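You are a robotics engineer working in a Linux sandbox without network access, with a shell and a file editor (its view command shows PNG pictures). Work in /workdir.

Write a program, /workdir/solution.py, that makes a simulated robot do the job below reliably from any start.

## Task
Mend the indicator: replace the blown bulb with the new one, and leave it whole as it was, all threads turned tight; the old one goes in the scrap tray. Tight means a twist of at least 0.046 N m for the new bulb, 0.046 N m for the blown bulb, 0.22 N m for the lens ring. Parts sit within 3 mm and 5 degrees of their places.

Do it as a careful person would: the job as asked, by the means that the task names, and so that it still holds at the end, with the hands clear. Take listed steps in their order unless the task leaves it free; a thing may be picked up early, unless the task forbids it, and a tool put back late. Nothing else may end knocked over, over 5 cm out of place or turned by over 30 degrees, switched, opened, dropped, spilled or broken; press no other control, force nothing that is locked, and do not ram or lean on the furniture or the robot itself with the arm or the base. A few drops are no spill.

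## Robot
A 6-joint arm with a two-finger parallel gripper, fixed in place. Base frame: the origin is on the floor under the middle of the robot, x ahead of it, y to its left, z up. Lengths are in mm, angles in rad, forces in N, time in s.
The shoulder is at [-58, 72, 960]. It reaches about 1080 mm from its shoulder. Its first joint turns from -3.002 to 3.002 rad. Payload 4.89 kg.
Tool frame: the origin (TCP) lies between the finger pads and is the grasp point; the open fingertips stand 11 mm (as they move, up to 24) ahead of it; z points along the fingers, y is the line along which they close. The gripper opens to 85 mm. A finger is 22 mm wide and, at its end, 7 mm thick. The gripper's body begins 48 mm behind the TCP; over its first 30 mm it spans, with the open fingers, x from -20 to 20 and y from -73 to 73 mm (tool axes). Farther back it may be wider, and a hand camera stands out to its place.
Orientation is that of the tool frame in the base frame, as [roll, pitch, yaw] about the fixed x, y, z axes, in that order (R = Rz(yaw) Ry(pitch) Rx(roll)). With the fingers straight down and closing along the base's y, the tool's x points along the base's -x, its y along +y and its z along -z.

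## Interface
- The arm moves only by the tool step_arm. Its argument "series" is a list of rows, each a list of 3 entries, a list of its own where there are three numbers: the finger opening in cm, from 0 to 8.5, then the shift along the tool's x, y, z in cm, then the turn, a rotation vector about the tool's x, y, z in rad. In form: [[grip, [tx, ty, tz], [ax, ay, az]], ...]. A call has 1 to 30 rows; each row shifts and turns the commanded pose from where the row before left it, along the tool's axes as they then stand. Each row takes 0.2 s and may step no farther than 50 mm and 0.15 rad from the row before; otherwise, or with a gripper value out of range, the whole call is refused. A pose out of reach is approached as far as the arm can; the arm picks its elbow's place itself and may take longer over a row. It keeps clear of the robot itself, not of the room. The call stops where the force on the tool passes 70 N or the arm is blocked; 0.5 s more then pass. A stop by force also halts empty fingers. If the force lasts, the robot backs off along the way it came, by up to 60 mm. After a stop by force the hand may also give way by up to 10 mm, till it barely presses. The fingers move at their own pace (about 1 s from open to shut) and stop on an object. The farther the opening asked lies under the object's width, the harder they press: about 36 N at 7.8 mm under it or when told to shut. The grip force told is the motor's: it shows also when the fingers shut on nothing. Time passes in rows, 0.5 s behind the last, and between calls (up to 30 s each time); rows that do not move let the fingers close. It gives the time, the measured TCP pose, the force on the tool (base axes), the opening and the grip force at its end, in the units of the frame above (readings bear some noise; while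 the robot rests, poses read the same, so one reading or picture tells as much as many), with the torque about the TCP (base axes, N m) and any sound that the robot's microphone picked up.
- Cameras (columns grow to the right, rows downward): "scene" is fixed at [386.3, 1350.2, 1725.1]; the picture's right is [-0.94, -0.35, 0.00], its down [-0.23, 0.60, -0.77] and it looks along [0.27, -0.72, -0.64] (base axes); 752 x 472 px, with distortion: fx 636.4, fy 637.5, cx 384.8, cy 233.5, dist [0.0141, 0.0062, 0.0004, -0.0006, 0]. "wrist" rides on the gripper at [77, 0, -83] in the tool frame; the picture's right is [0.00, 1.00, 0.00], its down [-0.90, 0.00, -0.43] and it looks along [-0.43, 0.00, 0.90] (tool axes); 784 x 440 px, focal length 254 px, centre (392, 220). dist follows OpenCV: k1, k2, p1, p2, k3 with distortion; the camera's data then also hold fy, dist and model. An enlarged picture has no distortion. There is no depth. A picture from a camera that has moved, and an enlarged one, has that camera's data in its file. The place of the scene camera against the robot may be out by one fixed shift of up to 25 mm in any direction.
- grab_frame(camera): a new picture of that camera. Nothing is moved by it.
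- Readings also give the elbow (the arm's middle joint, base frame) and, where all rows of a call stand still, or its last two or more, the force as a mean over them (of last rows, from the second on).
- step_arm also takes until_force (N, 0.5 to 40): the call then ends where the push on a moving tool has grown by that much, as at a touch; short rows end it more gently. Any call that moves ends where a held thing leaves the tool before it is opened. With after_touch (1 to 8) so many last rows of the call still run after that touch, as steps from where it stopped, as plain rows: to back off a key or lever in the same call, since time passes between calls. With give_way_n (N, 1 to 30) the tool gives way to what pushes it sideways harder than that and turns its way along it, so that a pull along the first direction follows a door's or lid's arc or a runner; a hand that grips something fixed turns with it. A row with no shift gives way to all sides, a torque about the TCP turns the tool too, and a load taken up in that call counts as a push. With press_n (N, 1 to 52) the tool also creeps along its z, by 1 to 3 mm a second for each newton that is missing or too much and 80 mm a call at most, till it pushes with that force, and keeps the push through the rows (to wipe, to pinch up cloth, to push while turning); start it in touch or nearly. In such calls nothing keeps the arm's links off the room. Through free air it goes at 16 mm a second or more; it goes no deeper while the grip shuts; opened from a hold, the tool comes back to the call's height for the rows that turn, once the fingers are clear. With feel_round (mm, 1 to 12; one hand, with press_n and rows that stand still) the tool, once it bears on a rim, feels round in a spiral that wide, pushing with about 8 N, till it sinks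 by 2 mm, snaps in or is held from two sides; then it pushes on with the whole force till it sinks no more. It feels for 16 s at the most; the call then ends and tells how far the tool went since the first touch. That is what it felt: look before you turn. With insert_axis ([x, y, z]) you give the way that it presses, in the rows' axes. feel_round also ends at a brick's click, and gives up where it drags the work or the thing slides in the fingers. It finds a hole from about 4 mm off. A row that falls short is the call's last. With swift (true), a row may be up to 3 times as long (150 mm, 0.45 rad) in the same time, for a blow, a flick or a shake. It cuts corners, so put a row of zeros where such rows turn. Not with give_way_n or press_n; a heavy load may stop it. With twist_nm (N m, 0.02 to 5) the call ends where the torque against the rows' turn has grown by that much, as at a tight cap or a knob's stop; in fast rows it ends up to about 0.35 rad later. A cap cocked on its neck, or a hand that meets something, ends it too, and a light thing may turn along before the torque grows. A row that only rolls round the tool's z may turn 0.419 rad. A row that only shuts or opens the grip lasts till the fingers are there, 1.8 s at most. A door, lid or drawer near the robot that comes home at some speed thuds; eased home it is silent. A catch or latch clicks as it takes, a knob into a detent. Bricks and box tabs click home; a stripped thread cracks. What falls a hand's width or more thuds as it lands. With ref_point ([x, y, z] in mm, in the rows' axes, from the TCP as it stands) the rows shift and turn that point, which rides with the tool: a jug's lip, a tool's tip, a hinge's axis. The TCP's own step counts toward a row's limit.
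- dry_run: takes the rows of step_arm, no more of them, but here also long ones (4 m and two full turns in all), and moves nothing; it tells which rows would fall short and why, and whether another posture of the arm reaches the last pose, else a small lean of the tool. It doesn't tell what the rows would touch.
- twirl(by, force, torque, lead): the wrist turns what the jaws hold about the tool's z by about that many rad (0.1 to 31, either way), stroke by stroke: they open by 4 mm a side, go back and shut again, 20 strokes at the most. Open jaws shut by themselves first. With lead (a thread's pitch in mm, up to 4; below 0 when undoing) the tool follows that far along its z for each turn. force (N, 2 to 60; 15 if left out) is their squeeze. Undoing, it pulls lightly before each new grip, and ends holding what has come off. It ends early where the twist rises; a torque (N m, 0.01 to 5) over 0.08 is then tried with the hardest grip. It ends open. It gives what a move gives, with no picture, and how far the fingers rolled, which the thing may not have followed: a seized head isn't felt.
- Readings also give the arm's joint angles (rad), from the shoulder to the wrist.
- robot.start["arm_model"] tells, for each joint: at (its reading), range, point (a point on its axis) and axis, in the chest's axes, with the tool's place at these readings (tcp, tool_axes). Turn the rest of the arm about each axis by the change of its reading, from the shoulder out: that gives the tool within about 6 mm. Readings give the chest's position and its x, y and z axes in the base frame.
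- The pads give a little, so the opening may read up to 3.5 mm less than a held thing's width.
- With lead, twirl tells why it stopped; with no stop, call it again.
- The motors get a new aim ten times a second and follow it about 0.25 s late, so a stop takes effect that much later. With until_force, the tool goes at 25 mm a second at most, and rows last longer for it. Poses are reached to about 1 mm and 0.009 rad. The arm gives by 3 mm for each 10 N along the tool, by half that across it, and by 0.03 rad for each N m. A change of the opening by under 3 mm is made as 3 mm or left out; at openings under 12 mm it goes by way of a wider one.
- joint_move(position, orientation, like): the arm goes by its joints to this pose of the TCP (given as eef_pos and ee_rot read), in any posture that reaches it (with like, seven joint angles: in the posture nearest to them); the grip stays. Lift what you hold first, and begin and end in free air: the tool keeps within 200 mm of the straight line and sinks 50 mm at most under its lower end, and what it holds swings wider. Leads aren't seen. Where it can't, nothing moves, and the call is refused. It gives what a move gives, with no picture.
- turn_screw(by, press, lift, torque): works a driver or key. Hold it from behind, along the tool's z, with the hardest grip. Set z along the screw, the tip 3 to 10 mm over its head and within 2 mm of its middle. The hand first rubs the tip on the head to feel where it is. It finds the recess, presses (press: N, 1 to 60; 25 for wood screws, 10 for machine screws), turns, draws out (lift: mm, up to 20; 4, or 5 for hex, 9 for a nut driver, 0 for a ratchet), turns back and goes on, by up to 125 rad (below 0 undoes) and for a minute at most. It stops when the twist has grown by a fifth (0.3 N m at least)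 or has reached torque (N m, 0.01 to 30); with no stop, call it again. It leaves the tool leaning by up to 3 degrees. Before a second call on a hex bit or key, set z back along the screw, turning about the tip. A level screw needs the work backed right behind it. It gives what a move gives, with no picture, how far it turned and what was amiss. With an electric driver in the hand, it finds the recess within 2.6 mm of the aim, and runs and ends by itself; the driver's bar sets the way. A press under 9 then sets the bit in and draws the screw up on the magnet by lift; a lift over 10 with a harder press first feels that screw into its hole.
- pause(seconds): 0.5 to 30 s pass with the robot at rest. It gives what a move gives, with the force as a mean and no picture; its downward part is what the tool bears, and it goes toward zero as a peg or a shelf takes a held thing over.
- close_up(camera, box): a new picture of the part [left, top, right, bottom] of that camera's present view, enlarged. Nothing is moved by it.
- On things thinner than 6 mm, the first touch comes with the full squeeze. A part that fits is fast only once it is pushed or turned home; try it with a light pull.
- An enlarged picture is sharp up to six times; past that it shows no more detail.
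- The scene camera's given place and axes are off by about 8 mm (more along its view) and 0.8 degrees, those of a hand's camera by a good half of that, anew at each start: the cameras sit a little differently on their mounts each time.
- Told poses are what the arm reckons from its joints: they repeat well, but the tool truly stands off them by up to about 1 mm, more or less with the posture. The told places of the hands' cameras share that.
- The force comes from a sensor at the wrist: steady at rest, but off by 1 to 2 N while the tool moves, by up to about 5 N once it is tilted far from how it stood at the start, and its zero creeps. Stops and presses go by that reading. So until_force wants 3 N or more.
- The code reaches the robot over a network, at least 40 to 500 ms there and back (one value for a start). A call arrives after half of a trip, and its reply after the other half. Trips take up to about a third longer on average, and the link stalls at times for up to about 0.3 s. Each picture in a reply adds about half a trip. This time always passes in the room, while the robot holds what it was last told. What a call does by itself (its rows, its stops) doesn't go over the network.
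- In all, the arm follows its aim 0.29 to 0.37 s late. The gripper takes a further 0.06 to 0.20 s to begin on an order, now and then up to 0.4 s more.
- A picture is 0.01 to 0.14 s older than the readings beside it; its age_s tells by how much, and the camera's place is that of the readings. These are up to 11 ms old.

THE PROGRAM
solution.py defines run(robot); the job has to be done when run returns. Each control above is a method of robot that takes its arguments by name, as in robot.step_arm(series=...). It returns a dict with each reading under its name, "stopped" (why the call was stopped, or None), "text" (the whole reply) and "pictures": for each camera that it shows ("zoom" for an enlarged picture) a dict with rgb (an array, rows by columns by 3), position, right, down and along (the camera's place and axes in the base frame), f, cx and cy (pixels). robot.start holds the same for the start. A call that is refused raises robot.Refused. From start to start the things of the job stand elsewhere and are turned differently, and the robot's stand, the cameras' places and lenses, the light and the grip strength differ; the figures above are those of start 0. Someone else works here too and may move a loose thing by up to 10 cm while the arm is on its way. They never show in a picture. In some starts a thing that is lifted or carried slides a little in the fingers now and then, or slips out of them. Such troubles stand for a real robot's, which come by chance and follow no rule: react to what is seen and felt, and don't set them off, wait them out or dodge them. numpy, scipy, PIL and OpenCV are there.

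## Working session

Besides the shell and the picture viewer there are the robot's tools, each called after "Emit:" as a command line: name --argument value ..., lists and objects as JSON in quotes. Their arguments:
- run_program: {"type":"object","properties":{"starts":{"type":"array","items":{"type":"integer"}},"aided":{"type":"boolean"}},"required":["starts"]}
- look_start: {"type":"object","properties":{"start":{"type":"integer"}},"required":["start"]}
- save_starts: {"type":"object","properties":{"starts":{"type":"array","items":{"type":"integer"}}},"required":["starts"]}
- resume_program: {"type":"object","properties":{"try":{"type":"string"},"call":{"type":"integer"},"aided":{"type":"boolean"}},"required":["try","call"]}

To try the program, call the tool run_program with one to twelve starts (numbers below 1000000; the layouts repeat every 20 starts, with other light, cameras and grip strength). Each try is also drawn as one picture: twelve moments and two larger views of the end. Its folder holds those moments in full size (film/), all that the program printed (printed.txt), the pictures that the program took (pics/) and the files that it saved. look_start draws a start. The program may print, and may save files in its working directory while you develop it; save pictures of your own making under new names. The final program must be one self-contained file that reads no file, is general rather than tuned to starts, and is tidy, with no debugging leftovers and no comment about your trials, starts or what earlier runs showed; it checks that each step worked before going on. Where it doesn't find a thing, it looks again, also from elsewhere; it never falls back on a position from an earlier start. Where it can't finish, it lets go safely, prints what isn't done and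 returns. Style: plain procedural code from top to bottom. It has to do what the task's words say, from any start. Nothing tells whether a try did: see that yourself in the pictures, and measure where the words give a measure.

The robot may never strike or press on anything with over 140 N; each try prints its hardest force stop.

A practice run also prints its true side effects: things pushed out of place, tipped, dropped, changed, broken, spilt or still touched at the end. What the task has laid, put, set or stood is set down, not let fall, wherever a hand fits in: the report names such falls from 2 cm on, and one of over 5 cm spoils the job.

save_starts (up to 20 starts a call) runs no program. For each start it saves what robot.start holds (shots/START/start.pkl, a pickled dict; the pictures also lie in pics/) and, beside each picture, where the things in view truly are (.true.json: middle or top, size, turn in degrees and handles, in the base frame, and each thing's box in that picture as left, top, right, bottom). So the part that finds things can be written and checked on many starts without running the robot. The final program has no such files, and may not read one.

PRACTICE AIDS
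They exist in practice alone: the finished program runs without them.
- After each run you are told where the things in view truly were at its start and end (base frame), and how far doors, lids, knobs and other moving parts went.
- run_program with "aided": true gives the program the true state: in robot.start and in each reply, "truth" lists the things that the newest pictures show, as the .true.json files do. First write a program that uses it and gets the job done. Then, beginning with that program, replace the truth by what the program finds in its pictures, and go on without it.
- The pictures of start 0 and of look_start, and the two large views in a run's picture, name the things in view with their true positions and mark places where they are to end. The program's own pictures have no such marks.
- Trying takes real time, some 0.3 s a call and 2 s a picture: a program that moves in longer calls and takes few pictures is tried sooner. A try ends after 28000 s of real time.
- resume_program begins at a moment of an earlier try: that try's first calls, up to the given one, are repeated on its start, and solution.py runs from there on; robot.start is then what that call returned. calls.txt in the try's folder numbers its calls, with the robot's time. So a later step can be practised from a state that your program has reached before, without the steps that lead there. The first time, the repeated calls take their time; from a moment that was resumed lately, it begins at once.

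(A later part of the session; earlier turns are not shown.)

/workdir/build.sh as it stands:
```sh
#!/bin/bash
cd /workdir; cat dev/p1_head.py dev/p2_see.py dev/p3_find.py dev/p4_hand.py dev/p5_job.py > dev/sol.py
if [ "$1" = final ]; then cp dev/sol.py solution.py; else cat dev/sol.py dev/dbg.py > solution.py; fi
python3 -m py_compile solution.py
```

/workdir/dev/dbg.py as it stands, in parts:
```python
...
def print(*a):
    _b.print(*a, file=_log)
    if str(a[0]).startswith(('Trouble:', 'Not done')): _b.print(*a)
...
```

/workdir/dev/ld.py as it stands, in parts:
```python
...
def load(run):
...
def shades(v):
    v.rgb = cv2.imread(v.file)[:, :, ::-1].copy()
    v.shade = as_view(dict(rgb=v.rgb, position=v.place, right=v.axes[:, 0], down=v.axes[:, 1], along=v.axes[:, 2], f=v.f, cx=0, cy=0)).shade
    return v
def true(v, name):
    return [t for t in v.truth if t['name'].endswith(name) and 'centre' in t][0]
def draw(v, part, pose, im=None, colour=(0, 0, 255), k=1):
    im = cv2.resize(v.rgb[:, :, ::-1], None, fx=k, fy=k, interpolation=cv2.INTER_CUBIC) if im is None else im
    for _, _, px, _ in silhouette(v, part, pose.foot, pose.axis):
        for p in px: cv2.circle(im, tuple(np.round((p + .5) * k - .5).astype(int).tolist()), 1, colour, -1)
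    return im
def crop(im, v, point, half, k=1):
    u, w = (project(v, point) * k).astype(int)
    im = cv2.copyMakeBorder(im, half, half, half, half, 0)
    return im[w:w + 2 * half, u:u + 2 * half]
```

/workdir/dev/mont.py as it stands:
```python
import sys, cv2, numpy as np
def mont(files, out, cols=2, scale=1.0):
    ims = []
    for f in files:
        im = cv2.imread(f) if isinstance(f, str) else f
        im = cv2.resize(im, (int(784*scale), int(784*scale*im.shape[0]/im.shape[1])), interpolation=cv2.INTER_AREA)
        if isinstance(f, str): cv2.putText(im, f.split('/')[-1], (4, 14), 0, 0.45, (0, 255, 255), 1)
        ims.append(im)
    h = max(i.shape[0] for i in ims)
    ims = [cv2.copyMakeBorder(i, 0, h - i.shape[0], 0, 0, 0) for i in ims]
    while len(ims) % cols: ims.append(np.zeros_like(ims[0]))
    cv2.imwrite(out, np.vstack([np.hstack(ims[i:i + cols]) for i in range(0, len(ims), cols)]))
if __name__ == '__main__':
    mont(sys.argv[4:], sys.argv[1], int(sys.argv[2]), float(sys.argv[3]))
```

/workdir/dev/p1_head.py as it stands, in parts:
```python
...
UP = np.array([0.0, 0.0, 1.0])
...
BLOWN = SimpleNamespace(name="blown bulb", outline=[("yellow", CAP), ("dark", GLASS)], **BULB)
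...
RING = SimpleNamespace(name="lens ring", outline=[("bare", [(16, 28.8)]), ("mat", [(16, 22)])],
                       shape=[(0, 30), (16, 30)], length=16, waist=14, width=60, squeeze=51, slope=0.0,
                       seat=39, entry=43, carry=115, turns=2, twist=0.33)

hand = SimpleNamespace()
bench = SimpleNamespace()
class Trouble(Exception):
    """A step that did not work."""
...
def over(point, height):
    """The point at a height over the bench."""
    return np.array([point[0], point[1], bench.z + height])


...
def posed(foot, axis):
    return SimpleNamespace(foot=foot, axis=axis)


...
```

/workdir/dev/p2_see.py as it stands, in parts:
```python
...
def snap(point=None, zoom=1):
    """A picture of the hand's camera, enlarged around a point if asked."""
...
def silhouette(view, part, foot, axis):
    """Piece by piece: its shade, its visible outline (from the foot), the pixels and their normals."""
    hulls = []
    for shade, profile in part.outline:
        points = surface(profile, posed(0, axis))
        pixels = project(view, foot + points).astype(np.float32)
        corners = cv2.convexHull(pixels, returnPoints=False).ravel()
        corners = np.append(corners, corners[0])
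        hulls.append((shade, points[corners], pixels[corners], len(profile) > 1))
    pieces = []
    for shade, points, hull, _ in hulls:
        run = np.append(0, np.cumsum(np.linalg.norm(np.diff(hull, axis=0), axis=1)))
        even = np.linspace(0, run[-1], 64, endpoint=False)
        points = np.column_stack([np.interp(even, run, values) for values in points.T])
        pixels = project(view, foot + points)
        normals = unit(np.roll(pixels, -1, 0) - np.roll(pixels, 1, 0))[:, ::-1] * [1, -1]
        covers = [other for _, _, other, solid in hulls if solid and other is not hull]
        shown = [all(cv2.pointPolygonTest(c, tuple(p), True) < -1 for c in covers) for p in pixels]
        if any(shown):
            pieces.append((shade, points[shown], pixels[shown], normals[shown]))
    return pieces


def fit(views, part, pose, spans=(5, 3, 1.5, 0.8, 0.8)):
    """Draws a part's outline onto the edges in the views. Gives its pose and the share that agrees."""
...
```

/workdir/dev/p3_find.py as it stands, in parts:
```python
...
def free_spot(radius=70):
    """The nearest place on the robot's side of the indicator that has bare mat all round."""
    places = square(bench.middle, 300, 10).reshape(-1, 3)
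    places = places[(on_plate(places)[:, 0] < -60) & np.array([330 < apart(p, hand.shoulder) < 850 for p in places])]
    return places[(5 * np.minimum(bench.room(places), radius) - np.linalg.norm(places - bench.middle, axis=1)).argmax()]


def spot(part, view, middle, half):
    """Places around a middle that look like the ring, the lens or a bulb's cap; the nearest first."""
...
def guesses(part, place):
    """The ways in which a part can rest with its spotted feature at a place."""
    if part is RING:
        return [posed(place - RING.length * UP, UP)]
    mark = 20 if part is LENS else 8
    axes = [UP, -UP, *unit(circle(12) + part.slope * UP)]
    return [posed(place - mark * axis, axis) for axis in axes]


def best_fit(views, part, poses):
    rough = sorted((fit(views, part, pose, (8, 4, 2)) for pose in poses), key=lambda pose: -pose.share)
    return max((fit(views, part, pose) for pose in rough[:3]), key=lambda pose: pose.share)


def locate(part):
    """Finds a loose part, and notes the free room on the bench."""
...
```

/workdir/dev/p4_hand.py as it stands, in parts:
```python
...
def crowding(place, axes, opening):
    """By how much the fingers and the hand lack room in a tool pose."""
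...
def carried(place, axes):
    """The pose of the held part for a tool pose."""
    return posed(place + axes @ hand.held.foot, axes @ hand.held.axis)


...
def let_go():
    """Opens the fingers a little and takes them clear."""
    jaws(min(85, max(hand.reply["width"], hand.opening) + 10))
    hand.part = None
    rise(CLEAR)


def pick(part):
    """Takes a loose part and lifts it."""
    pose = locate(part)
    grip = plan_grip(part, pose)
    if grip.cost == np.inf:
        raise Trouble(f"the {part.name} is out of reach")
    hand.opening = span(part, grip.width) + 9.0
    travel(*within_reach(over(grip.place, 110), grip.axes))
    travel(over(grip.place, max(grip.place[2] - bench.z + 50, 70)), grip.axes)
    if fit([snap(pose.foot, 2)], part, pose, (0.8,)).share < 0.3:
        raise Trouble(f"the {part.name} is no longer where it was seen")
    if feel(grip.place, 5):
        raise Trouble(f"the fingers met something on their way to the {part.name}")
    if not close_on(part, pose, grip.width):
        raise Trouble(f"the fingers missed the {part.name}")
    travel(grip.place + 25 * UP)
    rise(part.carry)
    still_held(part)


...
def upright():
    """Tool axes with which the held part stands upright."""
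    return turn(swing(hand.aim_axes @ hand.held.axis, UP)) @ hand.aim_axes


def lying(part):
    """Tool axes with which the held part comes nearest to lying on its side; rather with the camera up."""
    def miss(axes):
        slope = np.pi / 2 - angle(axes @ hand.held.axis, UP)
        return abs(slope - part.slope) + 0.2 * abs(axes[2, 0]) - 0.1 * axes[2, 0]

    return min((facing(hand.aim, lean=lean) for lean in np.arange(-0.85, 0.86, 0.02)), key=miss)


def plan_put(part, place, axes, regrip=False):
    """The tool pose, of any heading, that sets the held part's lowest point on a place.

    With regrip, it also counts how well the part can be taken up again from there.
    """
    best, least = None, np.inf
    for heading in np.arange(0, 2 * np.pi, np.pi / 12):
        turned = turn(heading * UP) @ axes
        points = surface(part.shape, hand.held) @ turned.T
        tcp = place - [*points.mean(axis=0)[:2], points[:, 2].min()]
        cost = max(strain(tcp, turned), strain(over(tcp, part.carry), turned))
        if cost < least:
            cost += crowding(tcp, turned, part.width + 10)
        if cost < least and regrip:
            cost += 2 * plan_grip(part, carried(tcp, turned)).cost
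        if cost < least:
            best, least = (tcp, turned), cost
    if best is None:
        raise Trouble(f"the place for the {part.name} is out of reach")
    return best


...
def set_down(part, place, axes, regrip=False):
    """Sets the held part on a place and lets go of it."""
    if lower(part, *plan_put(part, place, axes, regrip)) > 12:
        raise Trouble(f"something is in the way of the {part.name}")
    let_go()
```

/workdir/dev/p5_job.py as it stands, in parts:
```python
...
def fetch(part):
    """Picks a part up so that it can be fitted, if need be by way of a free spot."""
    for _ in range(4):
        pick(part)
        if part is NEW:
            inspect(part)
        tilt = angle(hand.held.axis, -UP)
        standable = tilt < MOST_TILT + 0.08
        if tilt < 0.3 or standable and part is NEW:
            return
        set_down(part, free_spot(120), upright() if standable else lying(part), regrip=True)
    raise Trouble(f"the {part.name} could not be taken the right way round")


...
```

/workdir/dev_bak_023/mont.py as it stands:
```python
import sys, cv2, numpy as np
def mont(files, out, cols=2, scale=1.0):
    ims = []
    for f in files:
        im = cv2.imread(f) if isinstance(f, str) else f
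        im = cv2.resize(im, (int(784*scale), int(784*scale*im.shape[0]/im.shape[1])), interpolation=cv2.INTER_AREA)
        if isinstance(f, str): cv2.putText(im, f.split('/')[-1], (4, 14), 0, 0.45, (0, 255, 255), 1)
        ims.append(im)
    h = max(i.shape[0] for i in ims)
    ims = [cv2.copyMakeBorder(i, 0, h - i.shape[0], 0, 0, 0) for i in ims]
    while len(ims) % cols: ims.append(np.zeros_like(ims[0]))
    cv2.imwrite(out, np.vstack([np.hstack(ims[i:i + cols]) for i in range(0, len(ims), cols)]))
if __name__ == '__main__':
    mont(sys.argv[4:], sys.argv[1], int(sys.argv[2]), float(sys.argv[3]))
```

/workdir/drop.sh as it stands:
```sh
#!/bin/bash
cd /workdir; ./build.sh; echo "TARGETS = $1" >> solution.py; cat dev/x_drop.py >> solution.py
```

```bash
cd /workdir && grep -A42 '> fit_ring 0' runs/032_start234/log.txt | cut -c1-200; ls runs/032_start222/pics | tail -32 | grep png | tr '\n' ' '
```

```text
> fit_ring 0
  locate lens ring -> P([520.8 451.2 739.7] [0. 0. 1.]) #163 @[521.6 450.2 856. ] t399 w84.8 F[-0.3 -0.9 -0.3] T0.00
     truth lens ring err [-0.2  0.2 -0.3] tilt 0.0 vs 0
  plan_grip G([520.8 451.2 760.7], z[ 0.  0. -1.]x[-0.87 -0.5  -0.  ], 60, 0.02)
  check #166 q0.99
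  let_go #169 @[521.1 451.7 761.3] t413 w51.2 F[-0.2 -1.   1.4] T0.02
  close_on lens ring -> False #171 @[520.9 451.4 854.9] t417 w61.2 F[-0.5 -0.6  0.1] T0.00
  !! fit_ring the fingers missed the lens ring #171 @[520.9 451.4 854.9] t417 w61.2 F[-0.5 -0.6  0.1] T0.00
Trouble: the fingers missed the lens ring
> clear_hand
  let_go #171 @[520.9 451.4 854.9] t417 w61.2 F[-0.5 -0.6  0.1] T0.00
clear_hand -> None #172 @[520.9 451.4 854.8] t418 w71.2 F[-0.4 -0.4 -0.2] T0.01
> fit_ring 1
  > unscrew lens ring
    let_go #177 @[650.2 450.  799.5] t432 w52.0 F[-0.2 -3.1 -0.1] T-0.02
    close_on lens ring -> False #179 @[650.2 449.8 854.5] t435 w62.0 F[-0.3 -0.6 -0.4] T-0.01
  unscrew -> False #179 @[650.2 449.8 854.5] t435 w62.0 F[-0.3 -0.6 -0.4] T-0.01
  locate lens ring -> P([496.4 545.7 739.8] [0. 0. 1.]) #189 @[495.5 545.1 855. ] t458 w84.8 F[-0.5 -0.9  0.3] T0.00
     truth lens ring err [ 0.4  0.7 -0.2] tilt 0.0 vs 0
  plan_grip G([496.4 545.7 760.8], z[ 0.  0. -1.]x[-0.79 -0.61 -0.  ], 60, 0.02)
  check #192 q0.99
  close_on lens ring -> True #195 @[496.6 545.9 760.9] t473 w59.6 F[-0.7 -0.9  0.2] T0.01
  * stopped in row 3: the held thing left the tool; the commanded pose is now the measured one [] #196 @[496.5 545.5 785.8] t474 w50.8 F[-0.5 -0.5  0. ] T0.00
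  !! fit_ring the lens ring slipped out of the fingers #198 @[496.7 545.8 854.7] t477 w50.8 F[-1.1 -1.3  0. ] T0.00
Trouble: the lens ring slipped out of the fingers
> clear_hand
  let_go #198 @[496.7 545.8 854.7] t477 w50.8 F[-1.1 -1.3  0. ] T0.00
clear_hand -> None #199 @[496.7 545.8 854.5] t479 w60.8 F[-0.9 -1.3  0. ] T0.00
> fit_ring 2
  > unscrew lens ring
    let_go #204 @[650.5 450.6 799.6] t493 w52.0 F[-0.6 -0.6  0.7] T0.02
    close_on lens ring -> False #206 @[650.3 450.5 854.9] t496 w62.0 F[-0.3 -1.   0.1] T0.00
  unscrew -> False #206 @[650.3 450.5 854.9] t496 w62.0 F[-0.3 -1.   0.1] T0.00
  locate lens ring -> P([497.  544.  739.6] [0. 0. 1.]) #215 @[496.9 543.5 855.4] t517 w84.8 F[ 0.  -0.7  0.7] T0.00
     truth lens ring err [ 0.   0.  -0.4] tilt 0.0 vs 0
  plan_grip G([497.  544.  760.7], z[ 0.  0. -1.]x[-0.79 -0.61 -0.  ], 60, 0.02)
  check #218 q0.99
  close_on lens ring -> True #221 @[497.2 544.3 760.9] t531 w59.6 F[ 0.  -0.6  0.4] T0.00
  *  ['heard: thud'] #225 @[522.3 528.5 854.9] t538 w64.4 F[-0.2 -0.5  0.4] T-0.01
INJECT fit_ring at [-127.   79.  115.] -> (array([-128.,   78.,    8.]), 0)
  !! lower the lens ring slipped out of the fingers #227 @[650.6 450.1 854.9] t542 w51.6 F[-0.4 -0.5 -0.1] T0.01
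  !! offer the lens ring slipped out of the fingers #227 @[650.6 450.1 854.9] t542 w51.6 F[-0.4 -0.5 -0.1] T0.01
  !! fit_ring the lens ring slipped out of the fingers #227 @[650.6 450.1 854.9] t542 w51.6 F[-0.4 -0.5 -0.1] T0.01
408_wrist.png 410_zoom.png 412_zoom.png 415_zoom.png 417_wrist.png 419_zoom.png 422_zoom.png 425_zoom.png 427_wrist.png 429_zoom.png 431_zoom.png 434_zoom.png 436_wrist.png 438_zoom.png 440_zoom.png 444_zoom.png 
```

```bash
cd /workdir
./drop.sh "[('take_ring_off', RING, (14, 45)), ('take_lens_off', LENS, (8, 40))] + 4 * [('scrap_blown_bulb', BLOWN, (10, 42))]"
```

```text
(no output)
```

Emit:
run_program --starts '[242,244,247,248,250,251,253,254,255,259]' --aided true

```text
start 242: the program ran to its end; ended at 648 s after 259 calls; force stops 0; side effects: none; picture: runs/033_start242/film.png
truly, at the start (base frame, mm): indicator lens middle [750.0, 350.0, 802.0], turned -90.0 degrees; new bulb middle [644.0, 376.0, 750.0], turned 25.0 degrees; lens ring middle [750.0, 350.0, 787.0], turned -90.0 degrees; scrap tray top [770.0, 110.0, 744.0], turned -90.0 degrees
truly, at the end (base frame, mm): indicator lens middle [750.0, 350.0, 802.0], turned -105.0 degrees; lens ring middle [750.0, 350.0, 787.0], turned 146.0 degrees; blown bulb middle [775.0, 109.0, 754.0], turned 133.0 degrees; scrap tray top [770.0, 110.0, 744.0], turned -90.0 degrees; spare holder middle [760.0, 540.0, 754.0], turned -90.0 degrees; scrap tray middle [770.0, 110.0, 757.0], turned -90.0 degrees; leaflet middle [1056.0, 362.0, 873.0], turned -87.0 degrees
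INJECT take_ring_off at [ -0.  -0. 103.] -> (array([-0., -0., 51.]), 0)
Trouble: the lens ring slipped out of the fingers

start 244: the program ran to its end; ended at 542 s after 235 calls; force stops 0; side effects: none; picture: runs/033_start244/film.png
truly, at the start (base frame, mm): indicator lens middle [700.0, 450.0, 802.0], turned -90.0 degrees; new bulb middle [603.0, 571.0, 751.0], turned 175.0 degrees; lens ring middle [700.0, 450.0, 787.0], turned -90.0 degrees; scrap tray top [720.0, 210.0, 744.0], turned -90.0 degrees; scrap tray middle [720.0, 210.0, 757.0], turned -90.0 degrees
truly, at the end (base frame, mm): indicator lens middle [700.0, 450.0, 802.0], turned -100.0 degrees; lens ring middle [700.0, 450.0, 787.0], turned -105.0 degrees; blown bulb middle [719.0, 218.0, 754.0], turned -140.0 degrees; scrap tray top [720.0, 210.0, 744.0], turned -90.0 degrees; spare holder middle [710.0, 640.0, 754.0], turned -90.0 degrees; leaflet middle [952.0, 376.0, 873.0], turned -72.0 degrees; scrap tray middle [720.0, 210.0, 757.0], turned -90.0 degrees
INJECT scrap_blown_bulb at [ -0.   0. 100.] -> (array([-1.,  0., 51.]), 0)
Trouble: the blown bulb slipped out of the fingers

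start 247: the program ran to its end; ended at 616 s after 245 calls; force stops 0; side effects: none; picture: runs/033_start247/film.png
truly, at the start (base frame, mm): indicator lens middle [650.0, 500.0, 802.0], turned -90.0 degrees; new bulb middle [557.0, 482.0, 751.0], turned -66.0 degrees; lens ring middle [650.0, 500.0, 787.0], turned -90.0 degrees; scrap tray top [670.0, 260.0, 744.0], turned -90.0 degrees; scrap tray middle [670.0, 260.0, 757.0], turned -90.0 degrees
truly, at the end (base frame, mm): indicator lens middle [651.0, 500.0, 802.0], turned -90.0 degrees; lens ring middle [650.0, 500.0, 787.0], turned -125.0 degrees; blown bulb middle [667.0, 262.0, 755.0], turned -123.0 degrees; scrap tray top [670.0, 260.0, 744.0], turned -90.0 degrees; spare holder middle [660.0, 690.0, 754.0], turned -90.0 degrees; scrap tray middle [670.0, 260.0, 757.0], turned -90.0 degrees; leaflet middle [947.0, 370.0, 873.0], turned -82.0 degrees
INJECT take_ring_off at [  0.  -0. 103.] -> (array([ 0., -1., 51.]), 0)
Trouble: the lens ring slipped out of the fingers

start 248: the program ran to its end; ended at 699 s after 247 calls; force stops 0; side effects: none; picture: runs/033_start248/film.png
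truly, at the start (base frame, mm): indicator lens middle [650.0, 300.0, 802.0], turned -90.0 degrees; new bulb middle [568.0, 402.0, 751.0], turned 14.0 degrees; lens ring middle [650.0, 300.0, 787.0], turned -90.0 degrees; scrap tray top [670.0, 60.0, 744.0], turned -90.0 degrees
truly, at the end (base frame, mm): indicator lens middle [649.0, 300.0, 802.0], turned -89.0 degrees; lens ring middle [650.0, 300.0, 787.0], turned -141.0 degrees; blown bulb middle [666.0, 68.0, 754.0], turned -133.0 degrees; scrap tray top [670.0, 60.0, 744.0], turned -90.0 degrees; spare holder middle [660.0, 490.0, 754.0], turned -90.0 degrees; leaflet middle [931.0, 295.0, 873.0], turned -75.0 degrees; scrap tray middle [670.0, 60.0, 757.0], turned -90.0 degrees
INJECT take_ring_off at [ 0.  0. 87.] -> (array([ 1., -0., 51.]), 0)
Trouble: the lens ring slipped out of the fingers

start 250: the program ran to its end; ended at 597 s after 251 calls; force stops 0; side effects: none; picture: runs/033_start250/film.png
truly, at the start (base frame, mm): indicator lens middle [750.0, 300.0, 802.0], turned -90.0 degrees; new bulb middle [683.0, 422.0, 751.0], turned 173.0 degrees; lens ring middle [750.0, 300.0, 787.0], turned -90.0 degrees; scrap tray top [770.0, 60.0, 744.0], turned -90.0 degrees
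truly, at the end (base frame, mm): indicator lens middle [751.0, 300.0, 802.0], turned -105.0 degrees; lens ring middle [750.0, 300.0, 787.0], turned -118.0 degrees; blown bulb middle [769.0, 52.0, 754.0], turned 15.0 degrees; scrap tray top [770.0, 60.0, 744.0], turned -90.0 degrees; leaflet middle [980.0, 360.0, 873.0], turned -93.0 degrees; spare holder middle [760.0, 490.0, 754.0], turned -90.0 degrees; scrap tray middle [770.0, 60.0, 757.0], turned -90.0 degrees
INJECT scrap_blown_bulb at [  1. -14. 100.] -> (array([ -16., -119.,   10.]), 82)
Trouble: the blown bulb slipped out of the fingers

start 251: the program ran to its end; ended at 546 s after 254 calls; force stops 0; side effects: none; picture: runs/033_start251/film.png
truly, at the start (base frame, mm): indicator lens middle [700.0, 400.0, 802.0], turned -90.0 degrees; new bulb middle [627.0, 587.0, 751.0], turned 131.0 degrees; lens ring middle [700.0, 400.0, 787.0], turned -90.0 degrees; scrap tray top [720.0, 160.0, 744.0], turned -90.0 degrees
truly, at the end (base frame, mm): indicator lens middle [700.0, 400.0, 802.0], turned -120.0 degrees; lens ring middle [700.0, 400.0, 787.0], turned -119.0 degrees; blown bulb middle [715.0, 154.0, 754.0], turned -23.0 degrees; scrap tray top [720.0, 160.0, 744.0], turned -90.0 degrees; spare holder middle [710.0, 590.0, 754.0], turned -90.0 degrees; scrap tray middle [720.0, 160.0, 757.0], turned -90.0 degrees; leaflet middle [997.0, 289.0, 873.0], turned -80.0 degrees
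INJECT scrap_blown_bulb at [  1. -12. 100.] -> (array([ -12., -127.,    9.]), 82)
Trouble: the blown bulb slipped out of the fingers

start 253: the program ran to its end; ended at 606 s after 255 calls; force stops 0; side effects: none; picture: runs/033_start253/film.png
truly, at the start (base frame, mm): indicator lens middle [700.0, 350.0, 802.0], turned -90.0 degrees; new bulb middle [813.0, 430.0, 751.0], turned 57.0 degrees; lens ring middle [700.0, 350.0, 787.0], turned -90.0 degrees; scrap tray top [720.0, 110.0, 744.0], turned -90.0 degrees; scrap tray middle [720.0, 110.0, 757.0], turned -90.0 degrees
truly, at the end (base frame, mm): indicator lens middle [700.0, 350.0, 802.0], turned -89.0 degrees; lens ring middle [700.0, 350.0, 787.0], turned 162.0 degrees; blown bulb middle [720.0, 115.0, 754.0], turned -137.0 degrees; scrap tray top [720.0, 110.0, 744.0], turned -90.0 degrees; spare holder middle [710.0, 540.0, 754.0], turned -90.0 degrees; scrap tray middle [720.0, 110.0, 757.0], turned -90.0 degrees; leaflet middle [1023.0, 419.0, 873.0], turned -93.0 degrees
INJECT take_ring_off at [-0.  0. 99.] -> (array([ 0.,  1., 51.]), 0)
Trouble: the lens ring slipped out of the fingers

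start 254: the program ran to its end; ended at 621 s after 237 calls; force stops 0; side effects: none; picture: runs/033_start254/film.png
truly, at the start (base frame, mm): indicator lens middle [650.0, 450.0, 802.0], turned -90.0 degrees; new bulb middle [588.0, 560.0, 751.0], turned 89.0 degrees; lens ring middle [650.0, 450.0, 787.0], turned -90.0 degrees; scrap tray top [670.0, 210.0, 744.0], turned -90.0 degrees; spare holder middle [660.0, 640.0, 754.0], turned -90.0 degrees
truly, at the end (base frame, mm): indicator lens middle [650.0, 450.0, 802.0], turned -60.0 degrees; lens ring middle [650.0, 450.0, 787.0], turned -137.0 degrees; blown bulb middle [669.0, 216.0, 754.0], turned -135.0 degrees; scrap tray top [670.0, 210.0, 744.0], turned -90.0 degrees; leaflet middle [869.0, 522.0, 873.0], turned -81.0 degrees; spare holder middle [660.0, 640.0, 754.0], turned -90.0 degrees; scrap tray middle [670.0, 210.0, 757.0], turned -90.0 degrees
INJECT scrap_blown_bulb at [-0.  0. 92.] -> (array([-1.,  0., 51.]), 0)
Trouble: the blown bulb slipped out of the fingers

start 255: the program ran to its end; ended at 1297 s after 535 calls; force stops 0; side effects: none; picture: runs/033_start255/film.png
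truly, at the start (base frame, mm): indicator lens middle [700.0, 300.0, 802.0], turned -90.0 degrees; new bulb middle [656.0, 570.0, 751.0], turned -84.0 degrees; lens ring middle [700.0, 300.0, 787.0], turned -90.0 degrees; scrap tray top [720.0, 60.0, 744.0], turned -90.0 degrees
truly, at the end (base frame, mm): indicator lens middle [620.0, 170.0, 760.0], turned -105.0 degrees; new bulb middle [656.0, 570.0, 751.0], turned -84.0 degrees; lens ring middle [570.0, 299.0, 748.0], turned -100.0 degrees; blown bulb middle [707.0, 288.0, 797.0], turned 9.0 degrees; scrap tray top [720.0, 60.0, 744.0], turned -90.0 degrees; spare holder middle [710.0, 490.0, 754.0], turned -90.0 degrees; leaflet middle [944.0, 416.0, 873.0], turned -99.0 degrees; scrap tray middle [720.0, 60.0, 757.0], turned -90.0 degrees
INJECT scrap_blown_bulb at [  1. -14. 100.] -> (array([ 0., -7., 62.]), 22)
Trouble: the blown bulb slipped out of the fingers
Trouble: the blown bulb was not found
Trouble: the blown bulb was not found
Trouble: the blown bulb was not found
Trouble: the blown bulb was not found
Trouble: the blown bulb was not found
Not done: scrap blown bulb, fit new bulb, fit lens, fit ring

start 259: the program ran to its end; ended at 592 s after 260 calls; force stops 0; side effects: none; picture: runs/033_start259/film.png
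truly, at the start (base frame, mm): indicator lens middle [700.0, 300.0, 802.0], turned -90.0 degrees; new bulb middle [632.0, 379.0, 750.0], turned 98.0 degrees; lens ring middle [700.0, 300.0, 787.0], turned -90.0 degrees; scrap tray top [720.0, 60.0, 744.0], turned -90.0 degrees; spare holder middle [710.0, 490.0, 754.0], turned -90.0 degrees; scrap tray middle [720.0, 60.0, 757.0], turned -90.0 degrees
truly, at the end (base frame, mm): indicator lens middle [700.0, 299.0, 802.0], turned -104.0 degrees; lens ring middle [700.0, 300.0, 787.0], turned -121.0 degrees; blown bulb middle [706.0, 63.0, 754.0], turned 82.0 degrees; scrap tray top [715.0, 60.0, 744.0], turned -89.0 degrees; spare holder middle [710.0, 490.0, 754.0], turned -90.0 degrees; leaflet middle [970.0, 304.0, 873.0], turned -97.0 degrees; scrap tray middle [715.0, 60.0, 757.0], turned -89.0 degrees
INJECT scrap_blown_bulb at [ 0.  0. 89.] -> (array([ 1., -0., 51.]), 0)
Trouble: the blown bulb slipped out of the fingers
```

```bash
cd /workdir && grep -A22 'INJECT' runs/033_start259/log.txt | cut -c1-180; echo; grep -A12 'INJECT' runs/033_start255/log.txt | cut -c1-180; python3 - <<'EOF'
import pickle
d=pickle.load(open('runs/033_start259/views.pkl','rb'))
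last=None
for n,v in sorted(d['views'].items()):
    t=[(t['name'],t['centre'],t['yaw'],t['tilt']) for t in v['truth'] if t['name'] in('scrap tray','blown bulb') and 'centre' in t]
    if t!=last: print(n,t)
    last=t
EOF
```

```text
INJECT scrap_blown_bulb at [ 0.  0. 89.] -> (array([ 1., -0., 51.]), 0)
  unscrew -> True #76 @[698.7 299.9 840.1] t177 w22.7 F[-0.4  0.1 -0.3] T0.02
  * stopped in row 6: the held thing left the tool; the commanded pose is now the measured one [] #77 @[705.5 230.5 840. ] t179 w19.5 F[-0.3 -0.1  1.1] T0.01
  !! lower the blown bulb slipped out of the fingers #78 @[724.7  52.8 839.9] t183 w19.5 F[1.4 0.4 0.9] T0.12
  !! scrap_blown_bulb the blown bulb slipped out of the fingers #78 @[724.7  52.8 839.9] t183 w19.5 F[1.4 0.4 0.9] T0.12
Trouble: the blown bulb slipped out of the fingers
> clear_hand
  let_go #78 @[724.7  52.8 839.9] t183 w19.5 F[1.4 0.4 0.9] T0.12
clear_hand -> None #80 @[725.1  52.8 854.4] t185 w30.4 F[1.1 0.4 0. ] T0.07
> scrap_blown_bulb 1
  locate_tray -> ([717.7  63.8 743.8], False) #85 @[714.8  66.7 933.6] t193 w84.8 F[-0.6 -0.4  0.6] T0.03
  > unscrew blown bulb
    let_go #90 @[699.2 300.3 813.1] t203 w19.8 F[-0.8 -0.8  0.5] T0.01
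    close_on blown bulb -> False #92 @[699.  300.1 855.2] t206 w30.1 F[ 0.2 -0.8  0.3] T0.01
  unscrew -> False #92 @[699.  300.1 855.2] t206 w30.1 F[ 0.2 -0.8  0.3] T0.01
  locate blown bulb -> P([723.8 146.3 747.5] [-0.978 -0.159  0.135] q0.67) #110 @[716.5 144.8 850.1] t243 w85.1 F[-0.4  0.8 -0.2] T0.02
     truth blown bulb err [-0.4  0.7  0.5] tilt 82.2 vs 82
  plan_grip G([700.9 142.5 762.8], z[ 0.  0. -1.]x[-0.16  0.99  0.  ], 48, 6.54)
  check #113 q0.56
  close_on blown bulb -> True #116 @[700.6 142.5 762.5] t259 w48.0 F[-1.  -0.3  0.9] T0.02
  lower blown bulb [710.3  63.8 767. ] -> -0.49 #121 @[710.2  63.7 766.5] t275 w48.0 F[-0.7 -0.5  1.5] T0.03
  let_go #121 @[710.2  63.7 766.5] t275 w48.0 F[-0.7 -0.5  1.5] T0.03
  locate_tray -> ([713.   60.6 743.8], True) #127 @[711.3  66.4 933.1] t284 w84.8 F[-0.1 -0.1 -0.6] T0.02

INJECT scrap_blown_bulb at [  1. -14. 100.] -> (array([ 0., -7., 62.]), 22)
  * stopped in row 3: the held thing left the tool; the commanded pose is now the measured one [] #78 @[705.2 248.3 839.5] t209 w19.5 F[ 0.6 -0.3 -0.7] T-0.03
  !! lower the blown bulb slipped out of the fingers #79 @[726.5  51.4 839.3] t213 w19.5 F[ 1.4  1.6 -2.4] T0.10
  !! scrap_blown_bulb the blown bulb slipped out of the fingers #79 @[726.5  51.4 839.3] t213 w19.5 F[ 1.4  1.6 -2.4] T0.10
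Trouble: the blown bulb slipped out of the fingers
> clear_hand
  let_go #79 @[726.5  51.4 839.3] t213 w19.5 F[ 1.4  1.6 -2.4] T0.10
clear_hand -> None #81 @[726.4  51.5 854.2] t216 w29.6 F[ 1.3  1.  -2.8] T0.06
> scrap_blown_bulb 1
  locate_tray -> ([718.2  60.  743.2], False) #85 @[715.6  66.4 933. ] t223 w84.6 F[ 0.6 -0.1 -0.1] T-0.01
  > unscrew blown bulb
    let_go #90 @[699.8 300.1 812.2] t235 w20.3 F[-0.1 -0.1  0.2] T0.00
    close_on blown bulb -> False #92 @[699.7 299.9 854.4] t239 w30.4 F[ 0.7 -0.7 -0.3] T-0.02
3 [('scrap tray', [720.0, 60.0, 757.0], -90.0, 0)]
63 [('blown bulb', [700.0, 300.0, 790.0], -90.0, 0), ('scrap tray', [720.0, 60.0, 757.0], -90.0, 0)]
83 [('blown bulb', [702.0, 142.0, 750.0], -90.0, 82), ('scrap tray', [720.0, 60.0, 757.0], -90.0, 0)]
125 [('blown bulb', [706.0, 63.0, 754.0], 82.0, 82), ('scrap tray', [715.0, 60.0, 757.0], -89.0, 0)]
```

View /workdir/runs/033_start255/film.png

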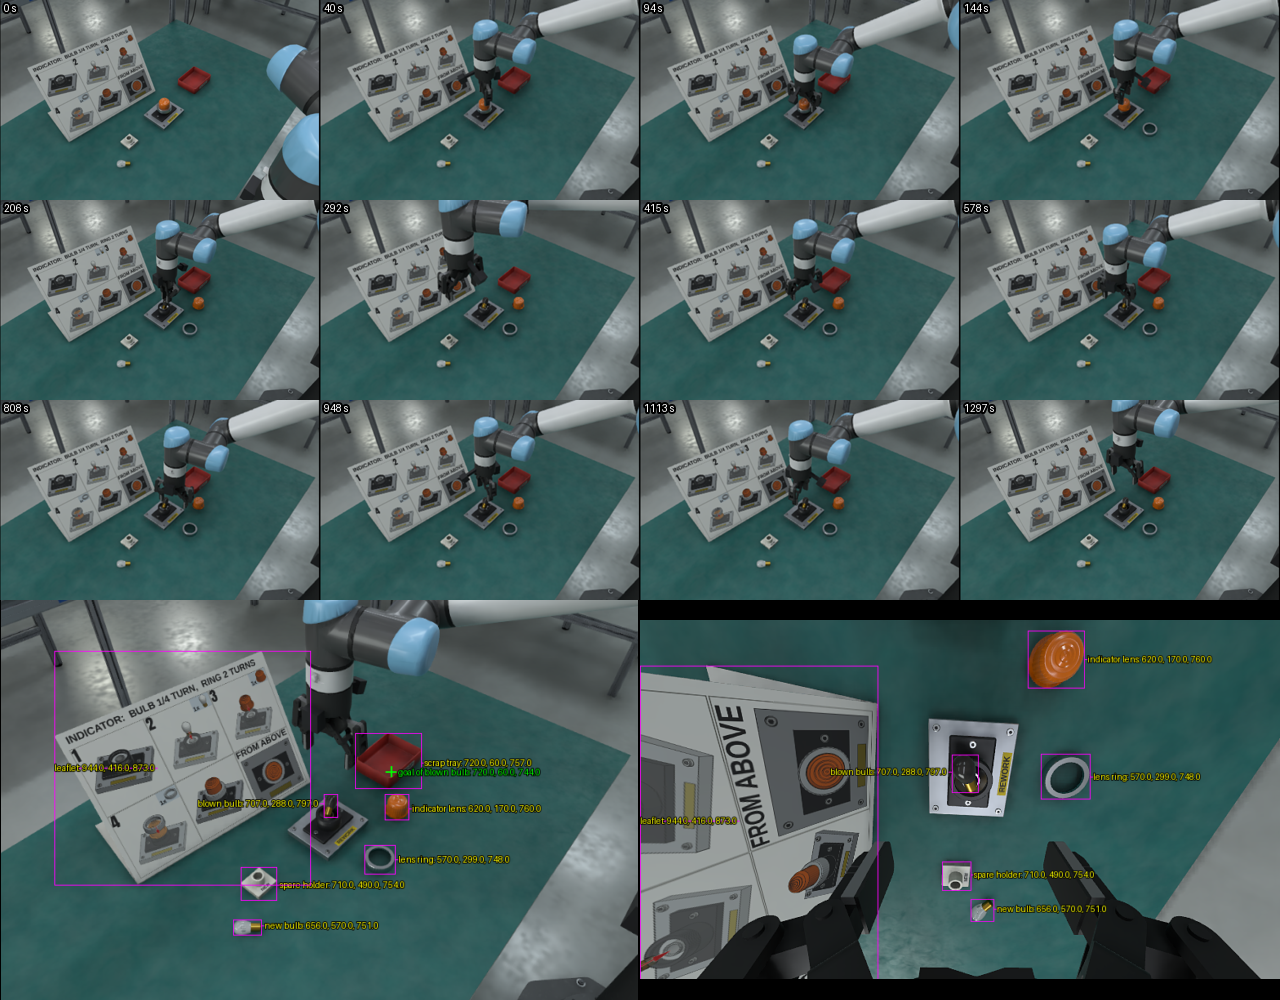

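```bash
cd /workdir && cat > dev/t_up.py <<'EOF'
from ld import *
ims=[]
for run,ns in (('032_start222',None),('032_start224',None),('032_start233',None),('032_start228',None)):
    V=load(run)
    sel=[v for v in V.values() if v.f>400 and any(t['name']=='lens ring' and t['centre'][2]<750 and np.hypot(*(np.array(t['centre'])-v.p)[:2])<12 and v.p[2]>840 for t in v.truth if 'centre' in t)]
    if run.endswith('233'): sel=[v for v in sel if true(v,'ring')['tilt']>90]
    for v in sel[:3]:
        shades(v); t=true(v,'ring')
        c=np.array(t['centre'])
        a=crop(v.rgb[:,:,::-1].copy(),v,c,100)
        ims.append(a)
    for v in sel[:3]:
        b=np.clip((v.shade['bare']+0.5)*400,0,255).astype(np.uint8)
        ims.append(crop(cv2.cvtColor(b,cv2.COLOR_GRAY2BGR),v,np.array(true(v,'ring')['centre']),100))
    print(run,[v.n for v in sel[:3]])
mont(ims,'/tmp/m.png',6,0.27)
EOF
PYTHONPATH=dev python3 dev/t_up.py; grep 'locate lens ring\|truth lens ring' runs/032_start233/log.txt runs/032_start227/log.txt | cut -c1-140
```

```text
runs/032_start233/log.txt:  locate lens ring -> P([568.8 349.2 740.2] [0. 0. 1.]) #161 @[569.  350.1 856. ] t367 w85.2 F[ 0.2  0.  -0.6] T0.
runs/032_start233/log.txt:     truth lens ring err [-0.2  0.2  0.2] tilt 0.0 vs 0
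runs/032_start233/log.txt:  locate lens ring -> P([548.6 428.2 739.9] [0. 0. 1.]) #183 @[549.7 427.6 856.4] t414 w85.2 F[ 0.  -0.2 -0.5] T0.
runs/032_start233/log.txt:     truth lens ring err [-0.4  0.2 -0.1] tilt 0.0 vs 0
runs/032_start233/log.txt:  locate lens ring -> P([607.9 373.9 727.8] [0. 0. 1.]) #213 @[608.4 374.2 856.5] t475 w85.2 F[-0.5 -0.2 -0.8] T0.
runs/032_start233/log.txt:     truth lens ring err [ -0.1  -0.1 -12.2] tilt 0.0 vs 180
runs/032_start227/log.txt:  locate lens ring -> P([551.8 552.8 727.3] [0. 0. 1.]) #170 @[552.7 552.7 856.2] t402 w85.2 F[ 0.6 -0.3 -0.1] T0.Traceback (most recent call last):
  File "/workdir/dev/t_up.py", line 1, in <module>
    from ld import *
  File "/workdir/dev/ld.py", line 1, in <module>
    from sol import *
  File "/workdir/dev/sol.py", line 8, in <module>
    import cv2
ModuleNotFoundError: No module named 'cv2'
```

View /tmp/m.png

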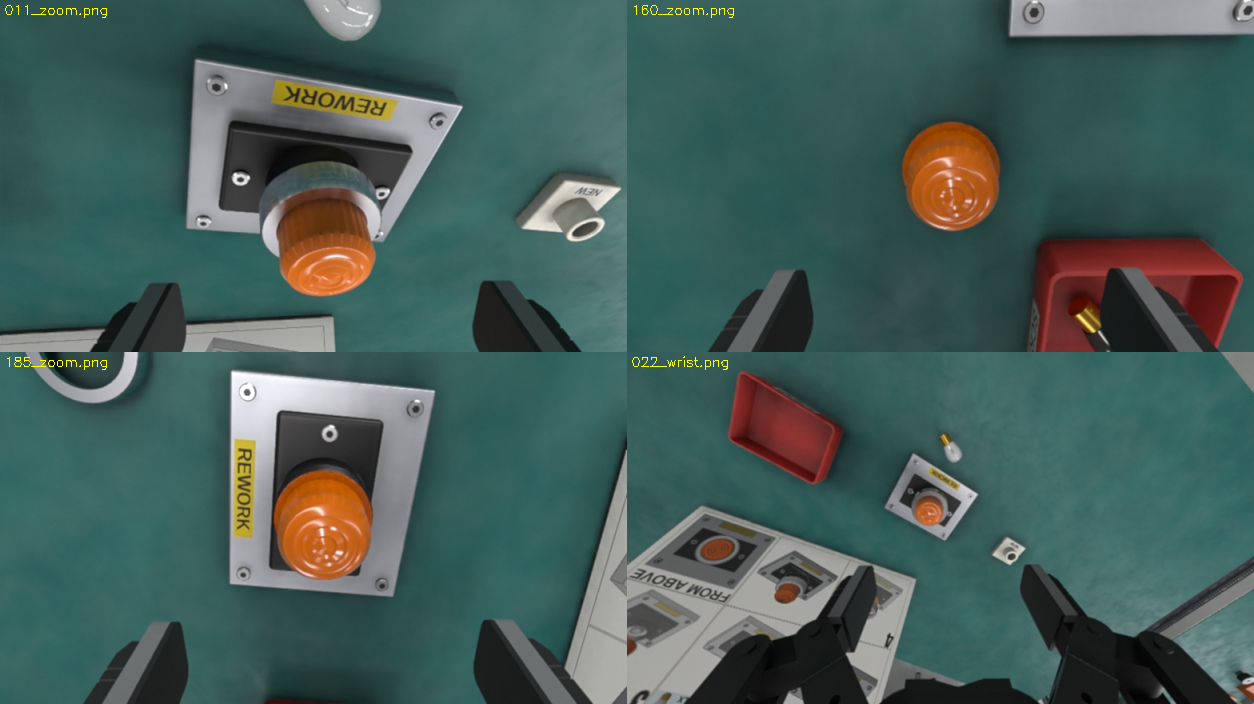

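```bash
cd /workdir && python3 dev/t_up.py
```

```text
Traceback (most recent call last):
  File "/workdir/dev/t_up.py", line 4, in <module>
    V=load(run)
  File "/workdir/dev/ld.py", line 8, in load
    assert len(files) == len(d['views']), (len(files), len(d['views']))
           ^^^^^^^^^^^^^^^^^^^^^^^^^^^^^
AssertionError: (114, 112)
```

View /tmp/m.png

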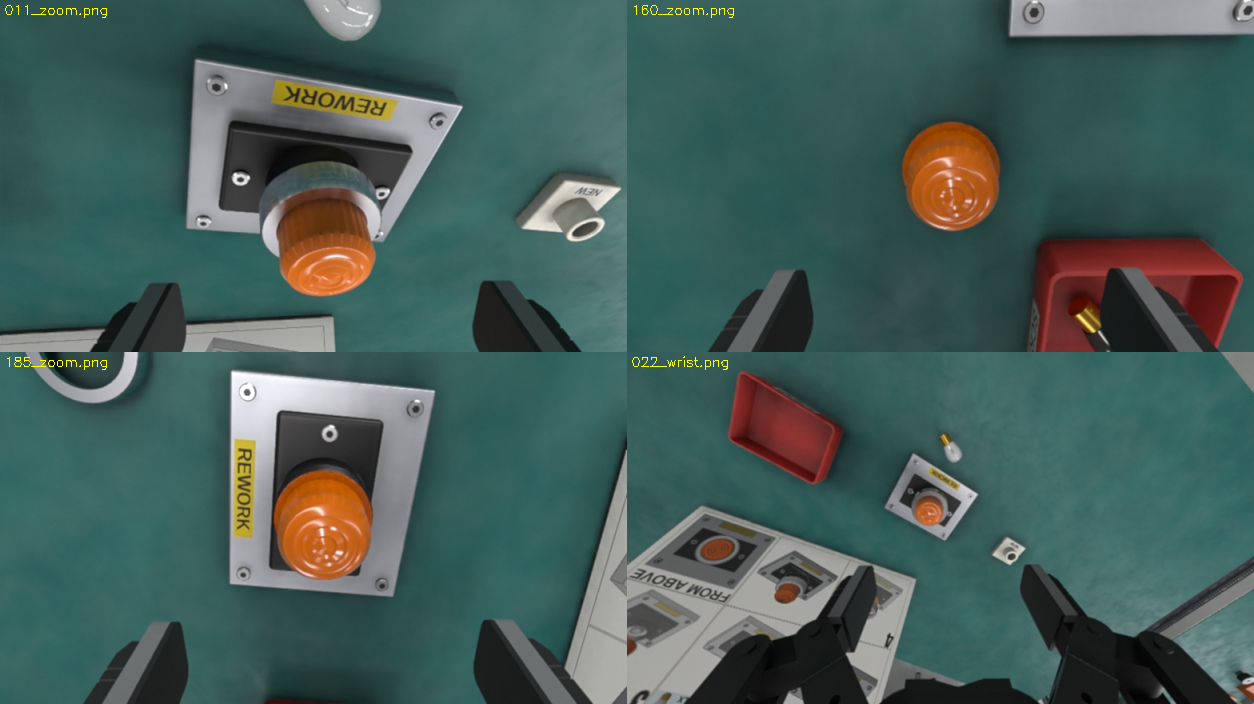

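```bash
cd /workdir && python3 - <<'EOF'
s=open('dev/ld.py').read()
s=s.replace("    assert len(files)", "    for i in [i for i, f in enumerate(files) if 'scene' in f][::-1]: del files[i:i + 2]\n    assert len(files)")
open('dev/ld.py','w').write(s)
EOF
rm -f /tmp/m.png; python3 dev/t_up.py
```

```text
032_start222 [155, 157, 160]
032_start224 [164, 166, 169]
032_start233 [208, 210, 213]
032_start228 [158, 160, 163]
```

View /tmp/m.png

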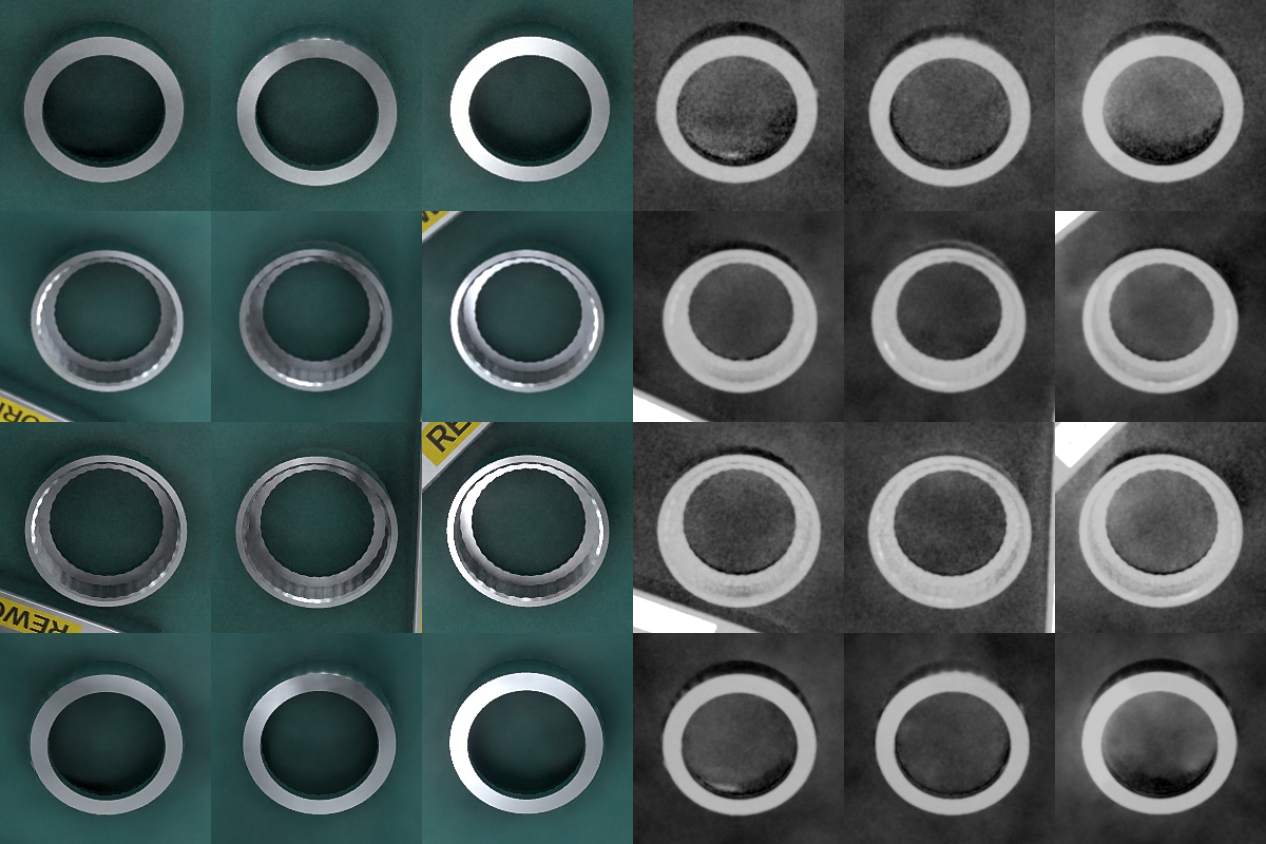

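```bash
cd /workdir && python3 - <<'EOF'
def sub(path, old, new):
    s = open(path).read()
    assert s.count(old) == 1, (path, old, s.count(old))
    open(path, 'w').write(s.replace(old, new))
sub('dev/p1_head.py', '''                       seat=39, entry=43, carry=115, turns=2, twist=0.33)
''', '''                       seat=39, entry=43, carry=115, turns=2, twist=0.33)
UPTURNED_RING = [("bare", [(0, 28.8)]), ("mat", [(12.5, 22)])]
''')
sub('dev/p2_see.py', "    for shade, profile in part.outline:\n", "    for shade, profile in UPTURNED_RING if part is RING and axis[2] < 0 else part.outline:\n")
sub('dev/p3_find.py', "return [posed(place - RING.length * UP, UP)]", "return [posed(place - RING.length * UP, UP), posed(place, -UP)]")
p = 'dev/p4_hand.py'
sub(p, '''def pick(part):
    """Takes a loose part and lifts it."""
    pose = locate(part)
''', '''def pick(part, known=None):
    """Takes a loose part and lifts it. It is looked for, unless its pose is known."""
    pose = known or locate(part)
''')
sub(p, "    if fit([snap(pose.foot, 2)], part, pose, (0.8,)).share < 0.3:", "    if not known and fit([snap(pose.foot, 2)], part, pose, (0.8,)).share < 0.3:")
sub(p, "np.arange(-0.85, 0.86, 0.02)", "np.arange(-0.88, 0.89, 0.02)")
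sub(p, "tcp = place - [*points.mean(axis=0)[:2], points[:, 2].min()]", "tcp = place - points.min(axis=0) - np.ptp(points, axis=0) * [0.5, 0.5, 0]")
sub(p, "cost += crowding(tcp, turned, part.width + 10)", 'cost += crowding(tcp, turned, hand.reply["width"] + 10)')
sub(p, '''    """Sets the held part on a place and lets go of it."""''', '''    """Sets the held part on a place and lets go of it. Gives the pose in which it was left."""''')
sub(p, '''        raise Trouble(f"something is in the way of the {part.name}")
    let_go()
''', '''        raise Trouble(f"something is in the way of the {part.name}")
    pose = carried(hand.place, hand.axes)
    let_go()
    return pose
''')
p = 'dev/p5_job.py'
sub(p, '''    for _ in range(4):
        pick(part)
''', '''    known = None
    for _ in range(4):
        pick(part, known)
''')
sub(p, '''        set_down(part, free_spot(120), upright() if standable else lying(part), regrip=True)
''', '''        left = set_down(part, free_spot(120), upright() if standable else lying(part), regrip=True)
        # A ring that stands on its edge mirrors the mat and can't be made out.
        known = left if part is RING and not standable else None
''')
EOF
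./build.sh; cat > dev/t_lodge.py <<'EOF'
from ld import *
V=load('033_start255')
sel=[v for v in V.values() if v.f>400 and v.n>92 and np.hypot(*(v.p-bench.middle)[:2])<60 and v.p[2]>840][:6]
ims=[]
for k in (0,3):
    vs=[shades(v) for v in sel[k:k+3]]
    t=true(vs[0],'blown bulb'); print([v.n for v in vs], t)
    seen=[]
    for v in vs:
        s=spot(BLOWN,v,bench.middle,80); print(s); seen+=s[:1]
    for place in (np.mean(seen,0), over(bench.middle,45)):
        pose=best_fit(vs,BLOWN,guesses(BLOWN,place)); print(pose.foot+22.7*pose.axis, pose.axis, pose.share)
    if k==0: ims+=[crop(draw(v,BLOWN,pose),v,np.array(t['centre']),130) for v in vs]
mont(ims,'/tmp/m.png',3,0.45)
EOF
python3 dev/t_lodge.py
```

```text
[96, 99, 102] {'name': 'blown bulb', 'centre': [707.0, 289.0, 797.0], 'size': [25.0, 25.0, 48.0], 'yaw': 9.0, 'tilt': 67, 'foot_top_z': [772.0, 822.0]}
[array([718.61, 309.15, 749.23])]
[]
[array([679.57, 323.39, 749.23])]
[712.44 328.74 747.66] [0.34 0.55 0.76] 0.23484848484848486
[706.87 288.85 795.93] [ 0.38 -0.84  0.39] 0.6898954703832753
[116, 119, 123] {'name': 'blown bulb', 'centre': [707.0, 289.0, 797.0], 'size': [25.0, 25.0, 48.0], 'yaw': 9.0, 'tilt': 67, 'foot_top_z': [772.0, 822.0]}
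[array([718.48, 311.02, 749.23])]
[array([688.34, 286.98, 749.23])]
[array([682.15, 337.37, 749.23])]
[707.37 312.17 762.17] [-0.54  0.23  0.81] 0.21153846153846154
[706.7  288.7  796.35] [ 0.38 -0.85  0.37] 0.6690391459074733
```

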